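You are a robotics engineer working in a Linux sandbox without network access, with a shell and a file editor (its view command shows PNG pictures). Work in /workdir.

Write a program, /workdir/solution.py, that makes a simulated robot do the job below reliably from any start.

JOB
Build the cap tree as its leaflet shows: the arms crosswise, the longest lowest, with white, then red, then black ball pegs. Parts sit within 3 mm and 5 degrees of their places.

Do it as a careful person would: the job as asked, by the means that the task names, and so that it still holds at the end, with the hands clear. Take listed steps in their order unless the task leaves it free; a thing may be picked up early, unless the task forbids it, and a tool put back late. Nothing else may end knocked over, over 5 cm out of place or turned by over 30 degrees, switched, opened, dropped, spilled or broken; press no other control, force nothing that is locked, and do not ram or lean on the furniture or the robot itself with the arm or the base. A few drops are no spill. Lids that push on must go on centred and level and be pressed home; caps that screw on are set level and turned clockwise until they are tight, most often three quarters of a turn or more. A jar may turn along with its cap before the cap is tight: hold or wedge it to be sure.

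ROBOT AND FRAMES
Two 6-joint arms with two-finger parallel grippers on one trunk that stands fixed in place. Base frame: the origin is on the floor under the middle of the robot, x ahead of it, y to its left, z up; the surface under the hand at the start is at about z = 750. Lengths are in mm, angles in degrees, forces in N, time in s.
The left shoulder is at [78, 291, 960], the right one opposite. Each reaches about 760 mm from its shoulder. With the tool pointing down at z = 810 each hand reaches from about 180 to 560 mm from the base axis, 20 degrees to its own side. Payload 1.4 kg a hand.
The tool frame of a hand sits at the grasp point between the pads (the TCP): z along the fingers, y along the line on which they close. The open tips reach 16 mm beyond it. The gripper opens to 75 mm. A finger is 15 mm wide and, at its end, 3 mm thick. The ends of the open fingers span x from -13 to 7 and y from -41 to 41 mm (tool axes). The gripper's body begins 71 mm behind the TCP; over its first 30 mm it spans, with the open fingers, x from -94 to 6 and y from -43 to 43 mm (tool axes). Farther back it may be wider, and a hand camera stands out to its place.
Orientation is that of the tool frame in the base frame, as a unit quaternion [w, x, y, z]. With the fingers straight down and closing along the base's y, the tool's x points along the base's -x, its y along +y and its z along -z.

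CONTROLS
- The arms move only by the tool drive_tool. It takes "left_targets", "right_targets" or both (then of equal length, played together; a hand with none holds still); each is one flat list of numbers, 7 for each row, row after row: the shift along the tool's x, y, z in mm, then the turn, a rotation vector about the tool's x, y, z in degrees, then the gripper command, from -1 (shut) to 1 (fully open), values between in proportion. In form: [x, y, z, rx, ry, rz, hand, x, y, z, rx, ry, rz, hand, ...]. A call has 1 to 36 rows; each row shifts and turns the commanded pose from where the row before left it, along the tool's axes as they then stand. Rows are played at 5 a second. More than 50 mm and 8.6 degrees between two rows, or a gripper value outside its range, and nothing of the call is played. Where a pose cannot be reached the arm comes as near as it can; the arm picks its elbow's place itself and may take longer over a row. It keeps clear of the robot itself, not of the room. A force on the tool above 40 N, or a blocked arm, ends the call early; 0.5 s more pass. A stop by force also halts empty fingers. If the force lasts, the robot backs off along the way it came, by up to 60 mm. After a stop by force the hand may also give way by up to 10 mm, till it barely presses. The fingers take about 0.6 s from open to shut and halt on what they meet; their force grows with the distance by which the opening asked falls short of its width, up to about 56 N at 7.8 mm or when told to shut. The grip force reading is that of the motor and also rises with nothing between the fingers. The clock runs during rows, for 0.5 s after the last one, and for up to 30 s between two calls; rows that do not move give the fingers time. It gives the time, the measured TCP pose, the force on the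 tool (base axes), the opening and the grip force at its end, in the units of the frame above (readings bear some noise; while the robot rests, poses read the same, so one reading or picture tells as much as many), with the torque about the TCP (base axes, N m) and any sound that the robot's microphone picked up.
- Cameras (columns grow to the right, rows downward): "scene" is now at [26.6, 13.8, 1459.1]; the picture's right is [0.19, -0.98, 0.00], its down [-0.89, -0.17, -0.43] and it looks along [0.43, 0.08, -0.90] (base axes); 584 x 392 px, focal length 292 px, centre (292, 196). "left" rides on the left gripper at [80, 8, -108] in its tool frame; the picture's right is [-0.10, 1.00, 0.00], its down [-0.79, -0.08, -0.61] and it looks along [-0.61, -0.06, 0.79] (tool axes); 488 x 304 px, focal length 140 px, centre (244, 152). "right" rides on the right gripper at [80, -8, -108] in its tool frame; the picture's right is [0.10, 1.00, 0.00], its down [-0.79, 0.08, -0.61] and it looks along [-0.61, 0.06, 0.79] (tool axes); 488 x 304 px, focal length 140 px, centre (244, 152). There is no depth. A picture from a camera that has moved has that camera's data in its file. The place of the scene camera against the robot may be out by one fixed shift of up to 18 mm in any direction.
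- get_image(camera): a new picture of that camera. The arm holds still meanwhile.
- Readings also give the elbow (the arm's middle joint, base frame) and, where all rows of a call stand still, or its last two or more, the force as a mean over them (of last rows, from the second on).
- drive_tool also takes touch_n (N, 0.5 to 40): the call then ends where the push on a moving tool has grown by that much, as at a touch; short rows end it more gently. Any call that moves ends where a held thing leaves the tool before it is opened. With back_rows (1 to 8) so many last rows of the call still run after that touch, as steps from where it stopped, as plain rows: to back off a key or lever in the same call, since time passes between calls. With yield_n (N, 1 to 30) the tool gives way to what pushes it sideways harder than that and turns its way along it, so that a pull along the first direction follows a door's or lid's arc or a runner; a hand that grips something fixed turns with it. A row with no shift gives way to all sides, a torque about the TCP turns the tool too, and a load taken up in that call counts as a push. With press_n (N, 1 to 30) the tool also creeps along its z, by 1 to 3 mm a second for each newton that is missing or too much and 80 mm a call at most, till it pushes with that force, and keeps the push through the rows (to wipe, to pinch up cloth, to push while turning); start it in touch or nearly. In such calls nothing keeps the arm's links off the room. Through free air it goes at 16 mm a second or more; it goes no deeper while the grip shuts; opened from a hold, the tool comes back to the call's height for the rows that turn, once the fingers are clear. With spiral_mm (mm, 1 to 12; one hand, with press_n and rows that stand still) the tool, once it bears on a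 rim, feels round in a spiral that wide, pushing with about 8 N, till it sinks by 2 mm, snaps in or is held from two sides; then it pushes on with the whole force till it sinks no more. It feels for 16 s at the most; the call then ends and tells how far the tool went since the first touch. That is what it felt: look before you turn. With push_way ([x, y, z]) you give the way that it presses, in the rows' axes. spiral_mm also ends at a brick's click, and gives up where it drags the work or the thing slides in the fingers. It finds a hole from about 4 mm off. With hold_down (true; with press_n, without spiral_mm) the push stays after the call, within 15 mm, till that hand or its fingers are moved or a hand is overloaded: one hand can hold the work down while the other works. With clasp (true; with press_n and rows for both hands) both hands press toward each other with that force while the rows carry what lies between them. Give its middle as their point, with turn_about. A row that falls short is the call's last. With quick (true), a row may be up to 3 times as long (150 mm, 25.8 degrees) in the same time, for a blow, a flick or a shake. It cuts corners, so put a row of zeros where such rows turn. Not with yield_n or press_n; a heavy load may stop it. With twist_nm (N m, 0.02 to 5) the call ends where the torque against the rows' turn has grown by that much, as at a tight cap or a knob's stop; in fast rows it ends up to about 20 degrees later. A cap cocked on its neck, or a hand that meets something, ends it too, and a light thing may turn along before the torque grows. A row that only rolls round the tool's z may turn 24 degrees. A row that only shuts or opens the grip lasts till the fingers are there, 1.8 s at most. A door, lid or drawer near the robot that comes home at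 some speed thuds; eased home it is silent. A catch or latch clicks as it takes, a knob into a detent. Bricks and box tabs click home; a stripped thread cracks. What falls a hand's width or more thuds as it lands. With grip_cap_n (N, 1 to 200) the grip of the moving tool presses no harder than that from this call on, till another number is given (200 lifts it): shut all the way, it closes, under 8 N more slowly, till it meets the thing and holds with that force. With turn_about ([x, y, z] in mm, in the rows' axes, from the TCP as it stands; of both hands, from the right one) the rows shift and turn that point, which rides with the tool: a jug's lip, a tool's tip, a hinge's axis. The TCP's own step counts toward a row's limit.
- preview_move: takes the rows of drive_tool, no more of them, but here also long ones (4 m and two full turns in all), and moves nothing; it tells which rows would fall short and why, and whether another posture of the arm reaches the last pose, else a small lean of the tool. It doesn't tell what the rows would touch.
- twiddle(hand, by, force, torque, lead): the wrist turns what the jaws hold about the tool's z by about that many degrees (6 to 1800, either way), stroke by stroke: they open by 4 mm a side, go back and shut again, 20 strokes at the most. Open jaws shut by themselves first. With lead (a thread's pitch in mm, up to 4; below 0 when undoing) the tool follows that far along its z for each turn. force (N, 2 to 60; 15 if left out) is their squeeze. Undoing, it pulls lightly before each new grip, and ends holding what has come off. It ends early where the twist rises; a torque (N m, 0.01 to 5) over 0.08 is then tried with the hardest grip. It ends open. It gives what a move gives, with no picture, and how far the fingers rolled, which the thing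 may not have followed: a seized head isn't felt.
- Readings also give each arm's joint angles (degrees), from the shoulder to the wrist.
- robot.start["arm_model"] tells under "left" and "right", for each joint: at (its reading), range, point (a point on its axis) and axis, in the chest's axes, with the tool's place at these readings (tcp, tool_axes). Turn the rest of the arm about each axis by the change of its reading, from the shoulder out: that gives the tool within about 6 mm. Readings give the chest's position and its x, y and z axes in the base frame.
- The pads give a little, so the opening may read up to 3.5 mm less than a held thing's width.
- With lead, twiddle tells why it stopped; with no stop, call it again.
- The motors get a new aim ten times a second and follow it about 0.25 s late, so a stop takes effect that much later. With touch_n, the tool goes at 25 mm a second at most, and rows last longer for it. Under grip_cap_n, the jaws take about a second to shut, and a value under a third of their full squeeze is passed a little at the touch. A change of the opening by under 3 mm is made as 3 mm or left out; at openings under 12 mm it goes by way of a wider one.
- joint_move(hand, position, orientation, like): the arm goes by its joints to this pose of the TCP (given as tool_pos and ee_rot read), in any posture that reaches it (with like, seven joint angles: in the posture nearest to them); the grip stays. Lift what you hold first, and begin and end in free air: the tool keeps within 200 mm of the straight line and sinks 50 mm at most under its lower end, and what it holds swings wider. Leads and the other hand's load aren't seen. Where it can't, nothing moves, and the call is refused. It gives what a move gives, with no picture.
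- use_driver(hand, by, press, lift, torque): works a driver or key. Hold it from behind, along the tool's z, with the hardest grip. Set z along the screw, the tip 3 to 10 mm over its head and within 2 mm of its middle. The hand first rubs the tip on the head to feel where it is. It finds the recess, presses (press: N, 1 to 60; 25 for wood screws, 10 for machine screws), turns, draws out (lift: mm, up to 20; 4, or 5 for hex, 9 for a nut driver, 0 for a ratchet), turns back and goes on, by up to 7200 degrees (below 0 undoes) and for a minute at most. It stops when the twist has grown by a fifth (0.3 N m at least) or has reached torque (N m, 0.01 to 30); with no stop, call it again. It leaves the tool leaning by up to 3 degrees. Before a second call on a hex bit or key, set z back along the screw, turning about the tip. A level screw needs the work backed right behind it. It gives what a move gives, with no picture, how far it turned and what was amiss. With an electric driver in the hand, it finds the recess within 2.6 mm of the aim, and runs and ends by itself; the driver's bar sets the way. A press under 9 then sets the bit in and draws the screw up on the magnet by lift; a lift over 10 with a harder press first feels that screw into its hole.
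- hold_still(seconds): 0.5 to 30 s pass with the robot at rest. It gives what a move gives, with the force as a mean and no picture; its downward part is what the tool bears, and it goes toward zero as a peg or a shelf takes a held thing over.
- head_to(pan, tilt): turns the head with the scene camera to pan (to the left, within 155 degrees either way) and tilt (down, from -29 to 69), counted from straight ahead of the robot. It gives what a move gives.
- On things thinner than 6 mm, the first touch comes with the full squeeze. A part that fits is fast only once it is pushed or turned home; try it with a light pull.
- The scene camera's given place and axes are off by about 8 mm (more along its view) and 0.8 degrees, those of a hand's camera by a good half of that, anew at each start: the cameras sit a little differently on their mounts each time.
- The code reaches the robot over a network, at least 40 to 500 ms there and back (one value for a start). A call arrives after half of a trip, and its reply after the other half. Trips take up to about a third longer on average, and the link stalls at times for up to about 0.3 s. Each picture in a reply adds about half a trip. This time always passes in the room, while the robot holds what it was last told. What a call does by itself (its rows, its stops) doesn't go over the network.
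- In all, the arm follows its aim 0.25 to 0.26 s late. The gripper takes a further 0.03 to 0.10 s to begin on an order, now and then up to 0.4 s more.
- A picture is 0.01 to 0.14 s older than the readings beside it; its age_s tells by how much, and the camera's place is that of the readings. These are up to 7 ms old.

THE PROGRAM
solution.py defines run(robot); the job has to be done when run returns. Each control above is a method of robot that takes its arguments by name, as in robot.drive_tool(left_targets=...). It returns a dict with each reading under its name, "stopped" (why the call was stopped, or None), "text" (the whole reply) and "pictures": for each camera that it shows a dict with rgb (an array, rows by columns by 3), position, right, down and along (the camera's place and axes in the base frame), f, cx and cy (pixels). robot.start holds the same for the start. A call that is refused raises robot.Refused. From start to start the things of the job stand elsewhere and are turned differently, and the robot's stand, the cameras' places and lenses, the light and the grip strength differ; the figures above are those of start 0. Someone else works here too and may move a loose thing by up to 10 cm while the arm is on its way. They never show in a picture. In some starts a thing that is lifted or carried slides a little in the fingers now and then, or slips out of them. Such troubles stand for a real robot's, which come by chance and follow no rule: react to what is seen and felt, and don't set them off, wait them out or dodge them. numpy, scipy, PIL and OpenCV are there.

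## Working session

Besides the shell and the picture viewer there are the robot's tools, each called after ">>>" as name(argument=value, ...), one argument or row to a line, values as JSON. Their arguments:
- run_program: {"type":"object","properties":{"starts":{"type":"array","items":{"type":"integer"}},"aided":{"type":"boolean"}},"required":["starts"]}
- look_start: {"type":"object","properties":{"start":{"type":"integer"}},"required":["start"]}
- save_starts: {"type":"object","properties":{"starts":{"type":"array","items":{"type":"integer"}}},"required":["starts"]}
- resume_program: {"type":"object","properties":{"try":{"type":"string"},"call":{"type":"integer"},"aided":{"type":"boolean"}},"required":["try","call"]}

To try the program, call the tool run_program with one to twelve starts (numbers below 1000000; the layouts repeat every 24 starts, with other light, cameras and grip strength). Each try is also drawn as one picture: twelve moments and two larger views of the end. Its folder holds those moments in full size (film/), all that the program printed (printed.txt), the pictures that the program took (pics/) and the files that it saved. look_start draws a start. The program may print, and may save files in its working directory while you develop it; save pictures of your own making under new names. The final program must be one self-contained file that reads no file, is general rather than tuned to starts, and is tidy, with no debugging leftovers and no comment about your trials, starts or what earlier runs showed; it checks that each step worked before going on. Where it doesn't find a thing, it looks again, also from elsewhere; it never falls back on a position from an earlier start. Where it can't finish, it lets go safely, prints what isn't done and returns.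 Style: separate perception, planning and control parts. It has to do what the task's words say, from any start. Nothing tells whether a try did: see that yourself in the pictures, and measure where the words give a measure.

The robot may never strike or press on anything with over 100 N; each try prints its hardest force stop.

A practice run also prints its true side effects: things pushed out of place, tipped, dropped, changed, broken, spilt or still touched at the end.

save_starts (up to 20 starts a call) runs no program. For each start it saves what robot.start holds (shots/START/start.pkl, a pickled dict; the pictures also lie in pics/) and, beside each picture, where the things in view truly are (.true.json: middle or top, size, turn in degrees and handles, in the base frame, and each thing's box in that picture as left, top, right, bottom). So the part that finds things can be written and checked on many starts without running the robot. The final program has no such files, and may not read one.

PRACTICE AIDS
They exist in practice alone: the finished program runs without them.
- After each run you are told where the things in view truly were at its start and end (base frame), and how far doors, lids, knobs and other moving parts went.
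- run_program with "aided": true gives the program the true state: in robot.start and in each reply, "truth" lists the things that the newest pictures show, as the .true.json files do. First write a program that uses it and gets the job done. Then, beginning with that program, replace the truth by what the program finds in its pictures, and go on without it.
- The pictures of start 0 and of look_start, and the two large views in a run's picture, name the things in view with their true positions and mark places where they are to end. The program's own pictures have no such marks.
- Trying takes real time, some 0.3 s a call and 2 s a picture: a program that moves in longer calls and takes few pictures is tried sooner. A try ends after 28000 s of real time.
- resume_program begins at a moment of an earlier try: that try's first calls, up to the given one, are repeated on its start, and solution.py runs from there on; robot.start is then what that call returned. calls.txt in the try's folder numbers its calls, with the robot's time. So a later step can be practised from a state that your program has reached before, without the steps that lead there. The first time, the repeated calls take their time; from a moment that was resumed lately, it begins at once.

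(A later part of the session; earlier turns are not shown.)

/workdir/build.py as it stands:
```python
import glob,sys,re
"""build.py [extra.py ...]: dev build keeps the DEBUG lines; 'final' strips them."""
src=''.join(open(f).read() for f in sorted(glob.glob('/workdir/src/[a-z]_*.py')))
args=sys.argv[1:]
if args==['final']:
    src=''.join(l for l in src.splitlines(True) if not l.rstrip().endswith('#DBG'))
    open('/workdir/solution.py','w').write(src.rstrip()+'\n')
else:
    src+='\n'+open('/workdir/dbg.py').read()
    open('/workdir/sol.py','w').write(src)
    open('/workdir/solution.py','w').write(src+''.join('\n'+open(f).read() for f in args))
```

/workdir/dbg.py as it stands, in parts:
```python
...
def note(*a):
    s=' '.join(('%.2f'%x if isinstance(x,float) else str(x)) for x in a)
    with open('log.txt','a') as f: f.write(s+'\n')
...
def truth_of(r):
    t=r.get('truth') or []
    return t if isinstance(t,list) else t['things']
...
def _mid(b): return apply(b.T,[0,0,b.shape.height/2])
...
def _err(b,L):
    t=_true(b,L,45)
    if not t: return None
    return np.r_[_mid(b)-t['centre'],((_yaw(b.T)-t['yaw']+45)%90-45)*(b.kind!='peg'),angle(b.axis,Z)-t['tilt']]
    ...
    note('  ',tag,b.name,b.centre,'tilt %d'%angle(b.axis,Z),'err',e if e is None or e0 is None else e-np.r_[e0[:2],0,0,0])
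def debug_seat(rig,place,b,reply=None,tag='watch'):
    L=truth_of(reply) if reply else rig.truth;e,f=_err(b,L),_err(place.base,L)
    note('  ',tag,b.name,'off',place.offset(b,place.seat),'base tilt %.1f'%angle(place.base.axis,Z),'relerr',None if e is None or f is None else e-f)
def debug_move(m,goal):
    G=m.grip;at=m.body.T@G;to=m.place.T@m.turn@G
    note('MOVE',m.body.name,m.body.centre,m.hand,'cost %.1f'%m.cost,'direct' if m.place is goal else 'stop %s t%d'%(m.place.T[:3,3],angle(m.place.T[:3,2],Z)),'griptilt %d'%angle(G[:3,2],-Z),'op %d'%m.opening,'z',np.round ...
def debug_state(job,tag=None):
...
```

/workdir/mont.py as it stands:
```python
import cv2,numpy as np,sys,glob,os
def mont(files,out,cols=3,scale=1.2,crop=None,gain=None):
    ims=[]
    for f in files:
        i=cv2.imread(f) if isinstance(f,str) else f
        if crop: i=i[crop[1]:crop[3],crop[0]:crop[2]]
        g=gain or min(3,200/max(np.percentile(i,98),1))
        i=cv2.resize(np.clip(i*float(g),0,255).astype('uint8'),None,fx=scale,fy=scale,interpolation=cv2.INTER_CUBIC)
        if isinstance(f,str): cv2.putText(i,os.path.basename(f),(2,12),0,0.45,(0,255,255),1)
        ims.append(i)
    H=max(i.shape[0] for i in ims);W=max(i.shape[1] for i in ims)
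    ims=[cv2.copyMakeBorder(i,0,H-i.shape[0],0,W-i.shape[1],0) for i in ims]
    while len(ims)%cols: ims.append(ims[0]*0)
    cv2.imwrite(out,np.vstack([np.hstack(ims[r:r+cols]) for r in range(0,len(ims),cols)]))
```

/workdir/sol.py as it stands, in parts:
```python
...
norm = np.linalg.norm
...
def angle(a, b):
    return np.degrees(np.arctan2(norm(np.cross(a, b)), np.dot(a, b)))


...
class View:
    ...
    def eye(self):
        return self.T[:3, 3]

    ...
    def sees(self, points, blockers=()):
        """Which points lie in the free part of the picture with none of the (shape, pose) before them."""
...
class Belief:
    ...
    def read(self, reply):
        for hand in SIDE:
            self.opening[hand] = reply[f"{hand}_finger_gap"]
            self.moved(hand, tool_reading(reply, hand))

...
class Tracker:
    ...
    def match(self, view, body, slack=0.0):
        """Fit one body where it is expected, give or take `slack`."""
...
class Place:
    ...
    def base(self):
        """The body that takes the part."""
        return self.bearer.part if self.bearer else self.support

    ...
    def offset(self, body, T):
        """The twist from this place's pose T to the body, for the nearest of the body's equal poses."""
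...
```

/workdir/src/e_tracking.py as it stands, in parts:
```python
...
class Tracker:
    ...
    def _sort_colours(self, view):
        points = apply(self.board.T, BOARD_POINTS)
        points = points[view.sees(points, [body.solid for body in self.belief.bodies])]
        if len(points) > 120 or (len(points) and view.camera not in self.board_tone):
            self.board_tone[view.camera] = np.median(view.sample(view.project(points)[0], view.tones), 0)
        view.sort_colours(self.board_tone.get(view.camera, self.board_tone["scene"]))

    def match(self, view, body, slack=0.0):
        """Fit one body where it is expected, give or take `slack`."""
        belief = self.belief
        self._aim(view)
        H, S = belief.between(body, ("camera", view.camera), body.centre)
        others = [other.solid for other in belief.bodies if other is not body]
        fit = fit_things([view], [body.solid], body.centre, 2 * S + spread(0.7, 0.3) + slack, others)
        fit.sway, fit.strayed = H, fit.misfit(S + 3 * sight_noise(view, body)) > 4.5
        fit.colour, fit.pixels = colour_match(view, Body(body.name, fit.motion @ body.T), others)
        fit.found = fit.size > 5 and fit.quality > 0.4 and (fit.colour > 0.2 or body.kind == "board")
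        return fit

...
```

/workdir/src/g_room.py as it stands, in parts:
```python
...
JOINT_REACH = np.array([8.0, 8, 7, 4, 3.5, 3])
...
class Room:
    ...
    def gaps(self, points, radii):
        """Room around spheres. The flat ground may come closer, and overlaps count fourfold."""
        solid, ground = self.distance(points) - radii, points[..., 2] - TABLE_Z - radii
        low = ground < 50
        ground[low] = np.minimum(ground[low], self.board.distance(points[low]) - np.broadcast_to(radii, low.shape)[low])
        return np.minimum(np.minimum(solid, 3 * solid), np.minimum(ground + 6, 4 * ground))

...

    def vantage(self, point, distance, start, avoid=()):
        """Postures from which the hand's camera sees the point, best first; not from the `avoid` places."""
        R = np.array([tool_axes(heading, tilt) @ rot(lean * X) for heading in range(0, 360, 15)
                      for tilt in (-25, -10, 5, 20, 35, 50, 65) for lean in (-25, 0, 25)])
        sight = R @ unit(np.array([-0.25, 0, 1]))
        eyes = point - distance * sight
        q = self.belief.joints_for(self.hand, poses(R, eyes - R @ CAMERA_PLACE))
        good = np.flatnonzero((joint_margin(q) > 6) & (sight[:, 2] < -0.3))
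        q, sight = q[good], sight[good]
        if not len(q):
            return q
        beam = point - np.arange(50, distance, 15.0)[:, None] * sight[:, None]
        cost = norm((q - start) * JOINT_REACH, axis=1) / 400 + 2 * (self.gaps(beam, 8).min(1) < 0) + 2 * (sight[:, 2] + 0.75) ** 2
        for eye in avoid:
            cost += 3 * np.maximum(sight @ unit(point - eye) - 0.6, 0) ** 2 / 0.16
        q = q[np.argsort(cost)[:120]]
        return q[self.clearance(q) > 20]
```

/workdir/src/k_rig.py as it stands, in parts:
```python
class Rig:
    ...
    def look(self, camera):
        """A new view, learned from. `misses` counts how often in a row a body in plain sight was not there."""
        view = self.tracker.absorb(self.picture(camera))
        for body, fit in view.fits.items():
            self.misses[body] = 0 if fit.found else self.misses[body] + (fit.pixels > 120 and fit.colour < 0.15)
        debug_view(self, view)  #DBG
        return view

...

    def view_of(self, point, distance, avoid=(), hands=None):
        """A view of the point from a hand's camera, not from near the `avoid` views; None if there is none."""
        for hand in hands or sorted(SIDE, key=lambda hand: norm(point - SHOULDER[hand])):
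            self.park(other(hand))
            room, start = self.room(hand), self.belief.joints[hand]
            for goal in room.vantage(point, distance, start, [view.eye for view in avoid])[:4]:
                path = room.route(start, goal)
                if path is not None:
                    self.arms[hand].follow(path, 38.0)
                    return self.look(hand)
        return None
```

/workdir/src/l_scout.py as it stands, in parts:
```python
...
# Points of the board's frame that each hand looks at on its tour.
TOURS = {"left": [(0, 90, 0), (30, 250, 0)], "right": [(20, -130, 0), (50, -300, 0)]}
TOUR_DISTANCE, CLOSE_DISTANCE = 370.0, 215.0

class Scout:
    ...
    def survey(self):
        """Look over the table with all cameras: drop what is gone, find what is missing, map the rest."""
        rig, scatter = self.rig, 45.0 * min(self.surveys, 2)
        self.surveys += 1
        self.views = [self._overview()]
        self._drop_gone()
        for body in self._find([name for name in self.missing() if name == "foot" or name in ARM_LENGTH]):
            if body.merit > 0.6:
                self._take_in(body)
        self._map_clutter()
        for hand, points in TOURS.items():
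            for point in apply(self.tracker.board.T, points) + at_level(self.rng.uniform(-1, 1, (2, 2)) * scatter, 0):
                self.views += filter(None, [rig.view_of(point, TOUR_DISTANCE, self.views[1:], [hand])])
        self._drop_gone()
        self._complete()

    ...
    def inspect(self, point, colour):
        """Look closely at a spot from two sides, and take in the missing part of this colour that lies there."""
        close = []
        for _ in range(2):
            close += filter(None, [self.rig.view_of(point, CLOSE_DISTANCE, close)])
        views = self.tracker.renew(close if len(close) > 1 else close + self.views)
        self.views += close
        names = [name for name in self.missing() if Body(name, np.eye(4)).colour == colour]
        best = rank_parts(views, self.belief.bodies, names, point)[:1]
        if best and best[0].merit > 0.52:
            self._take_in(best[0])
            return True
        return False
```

>>> run_program(
  starts=[44],
  aided=true,
)

```text
start 44: the program ran to its end; ended at 993 s after 410 calls; force stops 0; side effects: none; picture: runs/014_start44/film.png
truly, at the start (base frame, mm): tree foot middle [389.0, -27.0, 819.0], turned -90.0 degrees; long arm middle [369.0, 183.0, 765.0], turned 0.0 degrees; ball peg middle [243.0, -192.0, 790.0], turned -90.0 degrees; ball peg middle [315.0, -267.0, 790.0], turned -90.0 degrees; trunk block middle [537.0, -96.0, 810.0], turned -135.0 degrees; medium arm middle [388.0, 268.0, 765.0], turned 173.0 degrees; ball peg middle [453.0, -241.0, 788.0], turned 92.0 degrees; ball peg middle [240.0, -466.0, 766.0], turned -175.0 degrees; trunk block middle [375.0, -334.0, 810.0], turned 27.0 degrees; short arm middle [369.0, 118.0, 765.0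], turned 0.0 degrees; ball peg middle [305.0, -347.0, 780.0], turned -90.0 degrees; ball peg middle [315.0, -192.0, 790.0], turned -90.0 degrees; tree top middle [510.0, -311.0, 796.0], turned -50.0 degrees; cap tree board middle [369.0, -27.0, 761.0], turned -90.0 degrees; cap brush middle [459.0, -478.0, 766.0], turned -62.0 degrees; cap tree leaflet middle [687.0, 57.0, 883.0], turned -88.0 degrees
truly, at the end (base frame, mm): tree foot middle [388.0, -27.0, 819.0], turned -90.0 degrees; long arm middle [388.0, -27.0, 856.0], turned 0.0 degrees; ball peg middle [243.0, -192.0, 790.0], turned -90.0 degrees; ball peg middle [533.0, -26.0, 875.0], turned 3.0 degrees; trunk block middle [390.0, -27.0, 915.0], turned 180.0 degrees; medium arm middle [388.0, 268.0, 765.0], turned 173.0 degrees; ball peg middle [453.0, -241.0, 788.0], turned 92.0 degrees; ball peg middle [240.0, -466.0, 766.0], turned -175.0 degrees; trunk block middle [375.0, -334.0, 810.0], turned 27.0 degrees; short arm middle [369.0, 118.0, 765.0], turned 0.0 degrees; ball peg middle [305.0, -347.0, 780.0], turned -90.0 degrees; ball peg middle [315.0, -192.0, 790.0], turned -90.0 degrees; tree top middle [510.0, -311.0, 796.0], turned -50.0 degrees; box lid middle [513.0, 458.0, 850.0], turned -88.0 degrees; baseball cap middle [522.0, 464.0, 799.0], its own corners [[373.0, 530.0, 765.0], [383.0, 380.0, 763.0], [593.0, 388.0, 765.0], [650.0, 557.0, 812.0]], 68% lying open; baseball cap middle [544.0, 454.0, 824.0], its own corners [[415.0, 534.0, 788.0], [415.0, 391.0, 777.0], [623.0, 380.0, 810.0], [620.0, 516.0, 832.0]], 71% lying open
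truly, parts that move: lint roller roll turns from 0 (shut) to 360 (open) degrees: 0 at the start, 0 to 0 on the way, 0 at the end
Trying again: the white peg is not where it was.
Trying again: the white peg is not where it was.
Trying again: not found: white peg.
Trying again: the white peg is not where it was.
Trying again: the white peg is not where it was.
Trying again: not found: white peg.
Trying again: the white peg is not where it was.
Trying again: the white peg is not where it was.
Trying again: the white peg is not where it was.
Trying again: the white peg is not where it was.
Trying again: the white peg is not where it was.
Trying again: the white peg is not where it was.
Trying again: the white peg is not where it was.
Trying again: the white peg is not where it was.
Trying again: the white peg is not where it was.
Not done: white peg, medium arm, block, red peg, red peg, short arm, top, black peg, black peg
pics 150 t 917
```

```bash
cd /workdir; grep -v "^play" runs/014_start44/log.txt | awk '/PLAN/{p=1} p' | cut -c1-210 | head -130
```

```text
PLAN la 0.3 bb 0.7 wp 0.4 wp 0.0 ma 0.6 bb 0.0 rp 4.2 rp 0.0 sa 4.8 tt 0.1 bp 0.0 bp 1.0
MOVE long arm [356.5 174.8 765.4] left cost 0.3 direct griptilt 20 op 51 z [ 34.  -1. -94.] [ 34.  -1. -94.]
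look 13 left t86 reg 0.68 bb:70/96 la:78/94 ff:67/87 ma:91/73 sa:81/93 bb:83/87 tt:66/84 rp:81/83
   recapture long arm here 31.5 0.77 best 32.6 0.79 c0.94 [ 2.1 -0.1 -2.   0.5 -0.4  0.1] False
   confirm q0.79 c0.94 long arm [358.1 177.3 764.9] tilt 0 err [ 2.4  2.5 -0.1 -0.7  0.4]
look 14 left t88 reg 0.72 bb:81/94 la:84/93 ff:76/79 ma:86/60 sa:79/89 bb:88/95 rp:80/65
   recapture long arm here 38.3 0.85 best 39.9 0.86 c0.93 [ 1.6 -0.1 -0.9  0.2 -0.7  0.1] False
   confirm q0.85 c0.93 long arm [359.4 177.7 764.8] tilt 0 err [ 3.4  2.6 -0.2 -0.8  0.6]
look 15 left t100 reg 0.75 bb:80/83 ff:74/86 ma:91/64 sa:75/90 bb:85/97
   recapture long arm here 30.9 0.83 best 31.0 0.83 c0.80 [-0.4  1.4  0.9 -0.8  0.7  0.2] False
   held long arm [357.7 180.2 789.1] tilt 1 err [ 4.3  2.2  0.1 -0.6  0.1]
look 16 left t108 reg 0.79 bb:84/91 ff:81/95 ma:95/52 sa:93/74 bb:74/86 bb:64/56 tt:79/57 rp:78/85 wp:61/78 bp:82/87
   recapture long arm here 32.9 0.87 best 32.9 0.87 c0.76 [-0.2  0.2  0.2  0.6  0.  -0. ] False
   in hand q0.87 c0.76 [-0.1  0.2  0.1  0.5  0.  -0. ] False
   watch long arm off [ 1.9 -1.2 76.2  0.4 -0.1 -0.3] base tilt 0.3 relerr [ 1.  -0.4  0.2 -0.3 -1.6]
   recapture foot here 18.0 0.81 best 18.2 0.82 c0.96 [-0.5  0.3  0.6  0.1 -0.1 -0. ] False
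look 17 left t112 reg 0.82 bb:85/90 ff:79/95 ma:95/46 sa:93/66 bb:91/94 bb:69/61 tt:82/66 rp:76/86 wp:48/54 bp:72/87
   recapture long arm here 33.2 0.88 best 33.3 0.88 c0.78 [-0.2  0.1  0.1  0.3  0.1 -0.1] False
   in hand q0.88 c0.78 [-0.1  0.1  0.1  0.3  0.1 -0.1] False
   watch long arm off [-0.5  0.6 41.5  0.4  0.3 -0.1] base tilt 0.3 relerr [ 1.6 -0.6 -0.5 -0.1 -1.5]
look 18 left t116 reg 0.82 bb:85/91 ff:78/94 ma:91/46 sa:93/66 bb:75/96 bb:63/56 tt:80/70 rp:79/86 wp:58/59 bp:76/84
   recapture long arm here 31.8 0.86 best 31.9 0.86 c0.78 [-0.4  0.1  0.1  0.   0.1 -0.1] False
   in hand q0.86 c0.78 [-0.3  0.1  0.1  0.1  0.1 -0.1] False
   watch long arm off [ 0.1 -0.1 36.1 -0.  -0.1  0.2] base tilt 0.3 relerr [ 2.1 -0.3  0.1  0.2 -1.1]
   ready long arm off [-0.  -0.2 35.1 -0.2 -0.2  0.2] base tilt 0.3 relerr [ 2.  -0.4 -0.9  0.2 -1.2]
   probe long arm off [ 0.9 -0.6 27.  -0.1 -0.2 -0.3] base tilt 0.3 relerr [ 1.9 -0.7 -1.  -0.3 -1.1]
look 19 left t126 reg 0.80 bb:84/91 ff:76/95 ma:85/47 sa:92/63 bb:82/97 bb:55/55 tt:71/69 rp:79/85 wp:65/46 bp:74/84
   recapture long arm here 32.8 0.87 best 32.8 0.87 c0.78 [-0.3  0.1  0.1  0.4  0.1 -0.1] False
   in hand q0.87 c0.78 [-0.3  0.1  0.1  0.4  0.1 -0.1] False
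   watch long arm off [ 1.4 -0.8 27.8 -0.1 -0.2 -0.2] base tilt 0.3 relerr [ 2.4 -0.9 -0.2 -0.2 -1.1]
   lower 20.82 20.98 [-0.8  2.1 -1.5]
   lower 13.98 14.05 [-0.2  2.1 -1.7]
   lower 7.05 7.94 [ 2.5 -1.5  0.1]
   lower 0.94 0.48 [-0.5  0.2 -1.5]
   lower -0.50 -0.19 [ 2.6 -1.9  2.8]
   down long arm off [ 0.9 -0.2 -0.1 -0.2 -0.1  0. ] base tilt 0.3 relerr [ 1.  -0.4 -0.1  0.  -1.2]
look 20 left t149 reg 0.68 bb:84/89 la:87/94 ff:69/89 ma:90/46 sa:93/72 bb:87/78 bb:58/64 tt:78/64 rp:82/84 wp:65/79 bp:70/89
   recapture long arm here 55.4 0.88 best 54.8 0.88 c0.95 [ 0.6 -0.  -0.2  0.1  0.  -0. ] False
   after long arm off [ 0.2  0.2  0.4  2.5 -0.   0.1] base tilt 0.2 relerr [ 0.2 -0.2  0.4  0.1  2.5]
PLAN bb 0.8 wp 0.6 wp 0.0 ma 0.6 bb 0.0 rp 4.2 rp 0.0 sa 5.6 tt 0.1 bp 0.0 bp 1.1
MOVE block [ 525.5 -106.1  800.1] right cost 0.8 direct griptilt 40 op 51 z [ 46.  44. -77.] [ 64.  -0. -77.]
look 21 right t163 reg 0.79 bb:92/92 la:88/24 ff:65/35 ma:84/14? sa:73/11? bb:85/85
   recapture block here 41.1 0.86 best 41.3 0.86 c0.85 [ 0.2  0.  -0.1 -0.5  0.2 -0.2] False
   confirm q0.86 c0.85 block [ 525.5 -106.1  800.1] tilt 0 err [ 0.4 -2.4  0.1 -1.1  0.2]
look 22 right t165 reg 0.69 bb:92/85 la:95/22! ff:67/39 ma:78/4? sa:78/1? bb:80/72
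   recapture block here 39.1 0.82 best 40.5 0.73 c0.73 [-0.2 -2.4  0.8  0.2 -1.1 -6.1] False
   confirm q0.81 c0.72 block [ 525.  -106.4  800.1] tilt 0 err [ 0.5 -2.7  0.1 -1.1  0.2]
look 23 right t175 reg 0.77 bb:91/94 la:90/17? ff:77/35 ma:83/6? sa:73/2?
   recapture block here 29.0 0.88 best 30.8 0.85 c0.78 [ 0.6 -1.7  0.8  1.1 -1.3 -1.9] False
   held block [ 523.5 -108.   821.7] tilt 0 err [-0.1 -4.5  0.7 -0.6  0.5]
look 24 right t187 reg 0.82 bb:90/96 la:89/94 ff:81/97 ma:93/52 sa:94/78 tt:83/86 rp:77/88
   recapture block here 28.7 0.87 best 28.6 0.86 c0.84 [-0.6 -0.   0.2 -0.2 -1.   0.1] False
   in hand q0.87 c0.84 [-0.2 -0.  -0.  -0.1 -0.7  0.2] False
   watch block off [-1.   2.1 60.6 -0.6  0.2  0.4] base tilt 0.1 relerr [ 1.2 -0.6 -0.4 -0.6 -0.6]
   recapture foot here 42.1 0.83 best 42.2 0.83 c0.75 [ 0.1 -0.1  0.2 -0.2 -0.1  0.2] False
look 25 right t194 reg 0.84 bb:85/97 la:88/80 ff:78/97 ma:92/52 sa:93/66 tt:84/88 rp:75/87
   recapture block here 27.2 0.85 best 27.6 0.85 c0.86 [-0.2 -0.1  0.2 -0.3 -0.4  0.1] False
   in hand q0.85 c0.86 [-0.1 -0.   0.2 -0.2 -0.2  0.1] False
   watch block off [-0.4 -0.3 28.5 -0.2 -0.1  0.1] base tilt 0.1 relerr [ 0.6 -0.2 -0.5 -0.9  0.1]
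look 26 right t201 reg 0.84 bb:85/93 la:88/84 ff:79/96 ma:91/52 sa:91/67 tt:77/89 rp:71/85
   recapture block here 30.1 0.88 best 30.7 0.89 c0.86 [-0.4 -0.   0.1 -0.2 -0.8  0.3] False
   in hand q0.88 c0.86 [-0.2  0.   0.1 -0.1 -0.5  0.3] False
   watch block off [-0.9  0.2 20.8  0.2  0.   0.2] base tilt 0.1 relerr [ 1.2 -1.  -0.2 -0.8  0.1]
   ready block off [ 0.1 -0.5 20.9  0.1  0.1 -0.2] base tilt 0.1 relerr [ 2.2 -1.6 -0.1 -1.2 -0.9]
   probe block off [ 1.6 -0.5 13.5  0.  -0.7  0.1] base tilt 0.1 relerr [ 1.1 -0.5 -0.5 -0.9  0.6]
look 27 right t213 reg 0.85 bb:87/95 la:89/87 ff:78/96 ma:91/50 sa:94/67 tt:85/89 rp:75/84
   recapture block here 30.1 0.88 best 30.2 0.88 c0.86 [-0.3 -0.1  0.2 -0.3 -0.7 -0.1] False
   in hand q0.88 c0.86 [-0.1 -0.   0.2 -0.2 -0.4  0.2] False
   watch block off [ 1.9 -0.6 13.1  0.  -0.6  0.2] base tilt 0.1 relerr [ 1.4 -0.6  0.1 -0.8  0.5]
   lower 6.13 7.45 [0.9 0.9 0.9]
   lower 0.45 2.02 [3.1 2.1 1.1]
   lower -0.50 -0.72 [-0.4 -2.9 -0.6]
   down block off [ 1.   0.2 -0.3 -0.  -0.2 -0.2] base tilt 0.1 relerr [ 0.9  0.3 -0.3 -0.2  0.1]
look 28 right t233 reg 0.82 bb:84/97 la:90/97 ff:79/96 ma:91/49 sa:93/72 bb:87/94 tt:79/89 rp:85/86
   recapture block here 37.6 0.87 best 37.6 0.87 c0.95 [ 0.6 -0.  -0.3  0.   0.1 -0. ] False
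   after block off [ 1.  -0.6 -0.2  0.   0.4 -0. ] base tilt 0.1 relerr [ 1.4 -0.5 -0.2 -0.   0.4]
PLAN wp 0.4 wp 0.0 ma 0.7 bb 0.0 rp 4.3 rp 0.0 sa 6.0 tt 0.1 bp 0.0 bp 1.1
MOVE white peg [ 297.3 -274.1  802.3] right cost 0.4 direct griptilt 40 op 55 z [ 26.  58. -77.] [ 56.  32. -77.]
look 29 right t243 reg 0.78 bb:77/38 la:88/43 ff:83/51 ma:73/30 bb:95/81 bb:76/85 tt:89/85 rp:85/40 wp:80/6? bp:79/36 bp:75/85 wp:89/10?
   recapture white peg here 16.9 0.80 best 17.7 0.84 c0.06 [ -0.5  -0.9   0.7   0.4  -0.6 -16.9] False
   confirm q0.80 c0.06 white peg [ 296.8 -274.2  802.3] tilt 0 err [-4.9  0.3  0.7 -0.   0.7]
TROUBLE the white peg is not where it was
look 30 scene t250 reg 0.77 bb:78/95 la:86/95 ff:62/97 ma:86/80 sa:78/93 bb:73/98 bb:76/87 tt:68/89 rp:92/82 rp:86/88 bp:92/62 bp:79/81 wp:69/99
look 31 left t254 reg 0.73 bb:77/92 la:69/60 ff:67/97 ma:72/90 sa:72/83 bb:85/65
look 32 left t258 reg 0.75 bb:81/94 la:84/85 ff:76/95 ma:82/70 sa:77/92 bb:83/88 tt:65/61 rp:76/81
look 33 right t263 reg 0.76 bb:81/54 la:77/32 ff:78/45 sa:90/8? bb:68/91 tt:81/88 rp:86/57 bp:80/64 wp:71/67
look 34 right t267 reg 0.81 bb:87/96 ff:65/95 bb:77/91 tt:75/95 rp:84/83 rp:88/85 bp:81/74
   cands white peg(297,-273,802 t0) 0.72 0.70 13;
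   take in 0.71 white peg [ 297.7 -273.6  802.1] tilt 0 err [-5.1  0.6  0.5  0.   0.7]
PLAN wp 0.4 wp 0.0 ma 0.6 bb 0.0 rp 4.3 rp 0.0 sa 5.6 tt 0.1 bp 0.0 bp 1.2
MOVE white peg [ 297.7 -273.6  802.1] right cost 0.4 direct griptilt 40 op 55 z [ 30. -58. -76.] [ 56.  31. -77.]
look 35 right t282 reg 0.75 bb:74/99 bb:76/73 tt:83/91 rp:87/79 rp:95/76 bp:81/75 bp:81/82 wp:84/99 wp:78/96
   recapture white peg here 16.6 0.78 best 16.6 0.78 c0.95 [-0.1  0.1  0.2  1.   0.4 -0.2] False
   confirm q0.78 c0.96 white peg [ 297.6 -273.7  802.2] tilt 0 err [-5.4  0.7  0.6  0.   0.3]
look 36 right t285 reg 0.75 bb:70/98 bb:79/47 tt:85/91 rp:86/77 rp:96/72 bp:83/79 bp:91/82 wp:77/99 wp:70/90
   recapture white peg here 14.1 0.70 best 14.2 0.71 c0.90 [ 0.1  0.1  0.  -0.2  0.4 -0.3] False
   confirm q0.70 c0.90 white peg [ 297.8 -273.4  802.1] tilt 0 err [-5.1  0.9  0.6  0.   0.5]
look 37 right t292 reg 0.74 bb:68/94 bb:78/58 tt:76/90 rp:89/77 rp:96/73 bp:81/79 bp:88/82 wp:82/99
   recapture white peg here 14.1 0.80 best 14.5 0.81 c0.75 [-1.5  1.8  0.8 -1.4 -2.   0.3] False
   held white peg [ 297.8 -272.   826.7] tilt 1 err [-4.8  1.4  0.1  0.   1.5]
look 38 right t301 reg 0.92 la:93/94
   recapture white peg here 12.1 0.75 best 13.2 0.76 c0.67 [ 0.8  0.4  0.1 -1.  -0.6  2. ] False
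   in hand q0.75 c0.64 [ 0.1  0.   0.1 -0.8 -0.2  6.4] False
   watch white peg off [ 0.8 -1.5 60.1  0.6  0.2  0. ] base tilt 0.2 relerr [-2.2 -4.2  2.8  0.5 -1.6]
   recapture foot here 32.8 0.94 best 32.8 0.94 c0.00 [ 0.1 -0.2 -0.2 -0.4 -0.   0. ] False
look 39 right t305 reg 0.86 bb:92/87 la:89/93 ma:89/9? sa:87/1?
   recapture white peg here 14.1 0.78 best 14.5 0.78 c0.58 [ 0.   0.   0.2 -1.2 -0.6  0.9] False
   in hand q0.78 c0.58 [ 0.1  0.   0.2 -0.9 -0.2  6.8] False
   watch white peg off [-2.1  0.8 23.9  0.   0.2 -0. ] base tilt 0.5 relerr [-2.1 -3.4  2.6  0.6 -2. ]
look 40 right t307 reg 0.88 bb:92/82 la:90/88 ma:91/9? sa:88/1?
   recapture white peg here 15.9 0.84 best 16.5 0.85 c0.55 [-0.3  0.1  0.1 -1.3 -1.1  1.9] False
   in hand q0.84 c0.54 [ 0.   0.1  0.1 -1.2 -0.5  9.6] False
   watch white peg off [-1.3  0.9 16.5  0.1  0.  -0. ] base tilt 0.7 relerr [-2.3 -4.4  2.1  0.6 -2.1]
   ready white peg off [-0.2  0.2 16.1  0.1  0.1 -0. ] base tilt 0.7 relerr [-1.2 -4.1  2.7  1.6 -2.1]
   probe white peg off [-0.1  0.1  9.   0.   0.2 -0. ] base tilt 0.7 relerr [-1.1 -4.1  2.6  1.6 -2. ]
look 41 right t317 reg 0.87 bb:92/81 la:87/84 ma:91/11? sa:87/1?
   recapture white peg here 14.8 0.90 best 15.2 0.92 c0.60 [-0.3 -0.   0.1 -1.9  1.6  0.7] False
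   in hand q0.90 c0.60 [-0.4 -0.2  0.1 -0.8  0.4  2.1] False
   watch white peg off [-1.4 -0.2  8.4  0.4  0.2 -0. ] base tilt 1.1 relerr [-2.3 -3.9  2.   1.4 -2.3]
   lower 1.40 -0.17 [-1.3 -1.1  0.8]
   lower -0.50 -1.23 [1.5 1.2 1.6]
   down white peg off [-0.7  0.4 -1.7 -0.1  0.1 -0. ] base tilt 1.1 relerr [-1.7 -3.   2.9  1.4 -0.9]
look 42 right t327 reg 0.69 bb:92/92 la:90/90 ma:89/15? sa:90/7? bb:83/1? wp:76/94
   recapture white peg here 16.7 0.81 best 17.0 0.82 c0.94 [-1.  -0.7  0.8 -0.7  0.7 -0.8] False
   after white peg off [-1.1 -1.2  1.  -0.3  1.5 -0. ] base tilt 2.2 relerr [-0.7 -2.5  2.6  0.4  1.4]
look 43 scene t331 reg 0.77 bb:80/96 la:81/92 ff:65/97 ma:88/81 sa:79/93 bb:69/96 bb:75/87 tt:70/90 rp:91/82 rp:91/86 bp:93/62 bp:77/79 wp:68/98 wp:60/84
look 44 left t335 reg 0.73 bb:86/91 la:80/78 ff:68/96 ma:66/98 sa:80/79 bb:83/89 tt:61/80
look 45 left t339 reg 0.68 bb:78/93 la:69/84 ff:64/87 ma:79/85 sa:72/92 bb:78/85 tt:73/77 rp:78/81 wp:71/96
look 46 right t343 reg 0.75 bb:80/76 la:75/49 ff:82/87 ma:54/53 sa:76/44 bb:74/77 bb:70/87 rp:86/56 bp:89/45 bp:78/83 wp:73/42
look 47 right t347 reg 0.80 bb:89/97 la:70/49 ff:58/84 bb:69/89 tt:76/95 rp:86/85 rp:87/87 bp:83/60 bp:90/72 wp:74/87
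```

```bash
cd /workdir; ls runs/014_start44/pics | sed -n 1,12p | tr '\n' ' '; ls runs/014_start44 | grep -v jpg; python3 - <<'E'
from mont import mont
r='runs/014_start44/'
mont([r+'o029_right.jpg',r+'o035_right.jpg',r+'o022_right.jpg',r+'o040_right.jpg'],'v/m.png',2,0.8,gain=1)
E
```

```text
000_left.json 000_left.png 000_right.json 000_right.png 000_scene.json 000_scene.png 005_scene.json 005_scene.png 008_left.json 008_left.png 011_left.json 011_left.png calls.txt
film
film.png
log.txt
pics
printed.txt
solution.py
states1.pkl
states10.pkl
states11.pkl
states12.pkl
states13.pkl
states14.pkl
states15.pkl
states16.pkl
states2.pkl
states3.pkl
states4.pkl
states5.pkl
states6.pkl
states7.pkl
states8.pkl
states9.pkl
```

View /workdir/v/m.png

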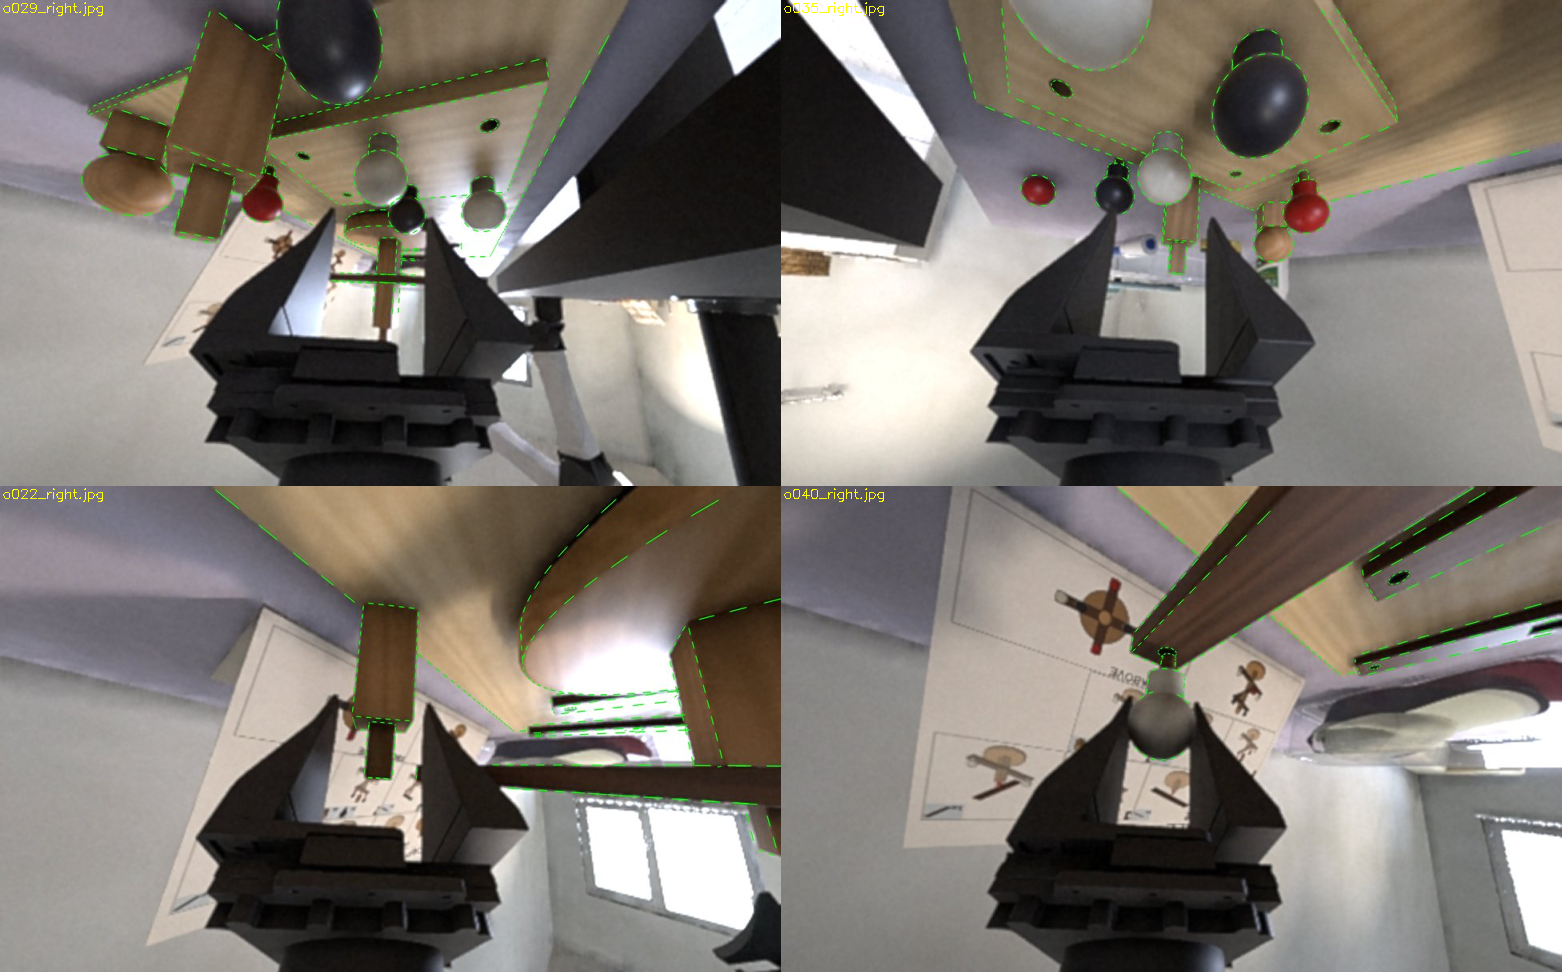

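```bash
cd /workdir; cat > ed.py <<'E'
def sub(f,a,b):
    f=f if '/' in f or f=='dbg.py' else 'src/'+f
    s=open(f).read();assert s.count(a)==1,(f,a,s.count(a));open(f,'w').write(s.replace(a,b))
def cut(f,a,b,new):
    f=f if '/' in f or f=='dbg.py' else 'src/'+f
    s=open(f).read();i=s.index(a);j=s.index(b,i) if b else len(s);open(f,'w').write(s[:i]+new+s[j:])
E
python3 - <<'E'
from ed import *
sub('e_tracking.py','''        points = points[view.sees(points, [body.solid for body in self.belief.bodies])]
        if len(points) > 120 or''','''        steep = view.eye[2] - points[:, 2] > 0.6 * norm(view.eye - points, axis=1)
        points = points[steep & view.sees(points, [body.solid for body in self.belief.bodies])]
        if len(points) > 150 or''')
sub('e_tracking.py','''        fit.found = fit.size > 5 and fit.quality > 0.4 and (fit.colour > 0.2 or body.kind == "board")
''','''        plain = fit.colour > 0.2 or body.kind == "board" or (fit.size > 9 and fit.quality > 0.7)
        fit.found = fit.size > 5 and fit.quality > 0.4 and plain
''')
sub('k_rig.py','(fit.pixels > 120 and fit.colour < 0.15)','(fit.pixels > 120 and fit.colour < 0.15 and fit.quality < 0.5)')
cut('dbg.py','def debug_seat','def debug_move','''def debug_seat(rig,place,b,reply=None,tag='watch'):
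    L=truth_of(reply) if reply else rig.truth;e,f=_err(b,L),_err(place.base,L);r=None
    if e is not None and f is not None:
        r=e-f;r[:3]-=np.radians(f[3])*np.cross(Z,_mid(b)-_mid(place.base))
    note('  ',tag,b.name,'off',place.offset(b,place.seat),'bt %.1f'%angle(place.base.axis,Z),'relerr',r)
''')
from mont import mont
r='runs/014_start44/'
mont([r+'o001_left.jpg',r+'o002_left.jpg',r+'o003_right.jpg',r+'o004_right.jpg'],'v/m.png',2,0.65,gain=1)
E
python3 build.py
```

```text
(no output)
```

View /workdir/v/m.png

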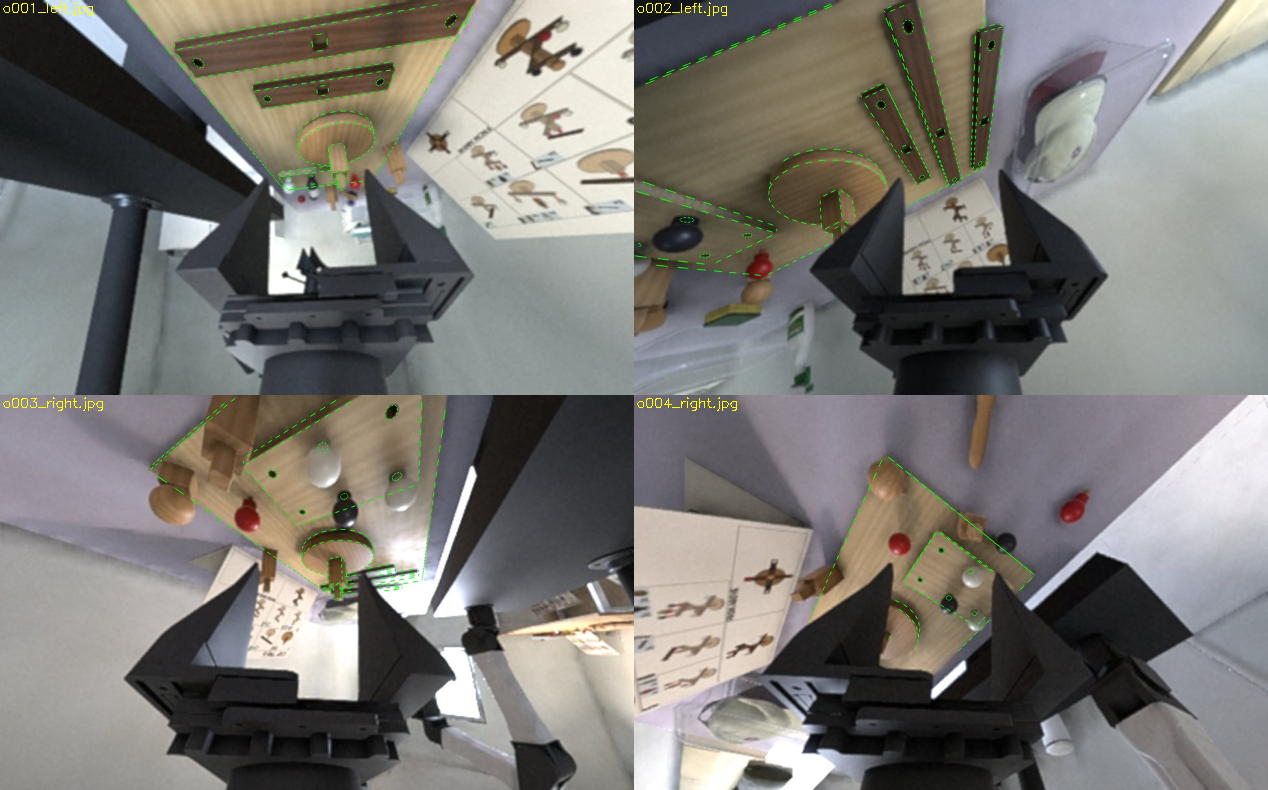

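```bash
cd /workdir; python3 - <<'E'
from ed import *
sub('g_room.py','def vantage(self, point, distance, start, avoid=()):','def vantage(self, point, distance, slope, start, avoid=()):')
sub('g_room.py','''"""Postures from which the hand's camera sees the point, best first; not from the `avoid` places."""''','''"""Postures from which the hand's camera looks down at the point by about `slope`, best first.

        Views from the directions of the `avoid` places are shunned.
        """''')
sub('g_room.py','''        cost = norm((q - start) * JOINT_REACH, axis=1) / 400 + 2 * (self.gaps(beam, 8).min(1) < 0) + 2 * (sight[:, 2] + 0.75) ** 2
''','''        cost = norm((q - start) * JOINT_REACH, axis=1) / 400 + 2 * (self.gaps(beam, 8).min(1) < 0)
        cost += ((np.degrees(np.arcsin(-sight[:, 2])) - slope) / 20) ** 2
''')
sub('k_rig.py','def view_of(self, point, distance, avoid=(), hands=None):','def view_of(self, point, distance, slope, avoid=(), hands=None):')
sub('k_rig.py','room.vantage(point, distance, start,','room.vantage(point, distance, slope, start,')
sub('l_scout.py','rig.view_of(point, TOUR_DISTANCE, self.views[1:], [hand])','rig.view_of(point, *TOUR_VIEW, hands=[hand])')
sub('l_scout.py','self.rig.view_of(point, CLOSE_DISTANCE, close)','self.rig.view_of(point, *CLOSE_VIEW, avoid=close)')
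sub('l_scout.py','TOUR_DISTANCE, CLOSE_DISTANCE = 370.0, 215.0','''# Distance and slope of the camera's sight.
TOUR_VIEW, CLOSE_VIEW = (350.0, 78.0), (215.0, 52.0)''')
sub('l_scout.py','"right": [(20, -130, 0), (50, -300, 0)]','"right": [(-30, -130, 0), (50, -300, 0)]')
E
python3 build.py
cat > sm.py <<'E'
"""sm.py RUN: one short digest for each start of a run"""
import sys,glob,re
for d in sorted(glob.glob('/workdir/runs/%s_*'%sys.argv[1])):
    L=open(d+'/log.txt').read().splitlines();out=[];n=0
    for l in L:
        if l.startswith('look'): n=l.split()[1]
        if l.startswith('MOVE'):
            m=re.match(r'MOVE (.*?) \[.*?\] (\w)\w+ cost (\S+) (\w+)',l);w=m[1].split();out.append('%s%s:%s%s%s'%(w[0][0],w[-1][0],m[2],m[3],'' if m[4]=='direct' else 'S'))
        elif l.startswith('MISS'): out.append('x')
        elif l.startswith('TROUBLE'): out.append('\n   [%s @%s]'%(l[8:],n))
        elif l.startswith('gone'): out.append('<%s @%s>'%(l,n))
        elif 'recapture' in l and l.endswith('True'): out.append('(re %s @%s)'%(' '.join(l.split()[1:3]),n))
    E=[[float(x) for x in re.findall(r'-?\d+\.\d*',l)] for l in L if l.startswith('END')]
    print(d.split('/')[-1],' '.join(out),'| n=%d'%len(E),*(['worst %.1fmm %.1fdeg'%(max(sum(x*x for x in e[:3])**.5 for e in E),max(max(map(abs,e[3:6])) for e in E))] if E else []))
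E
```

```text
(no output)
```

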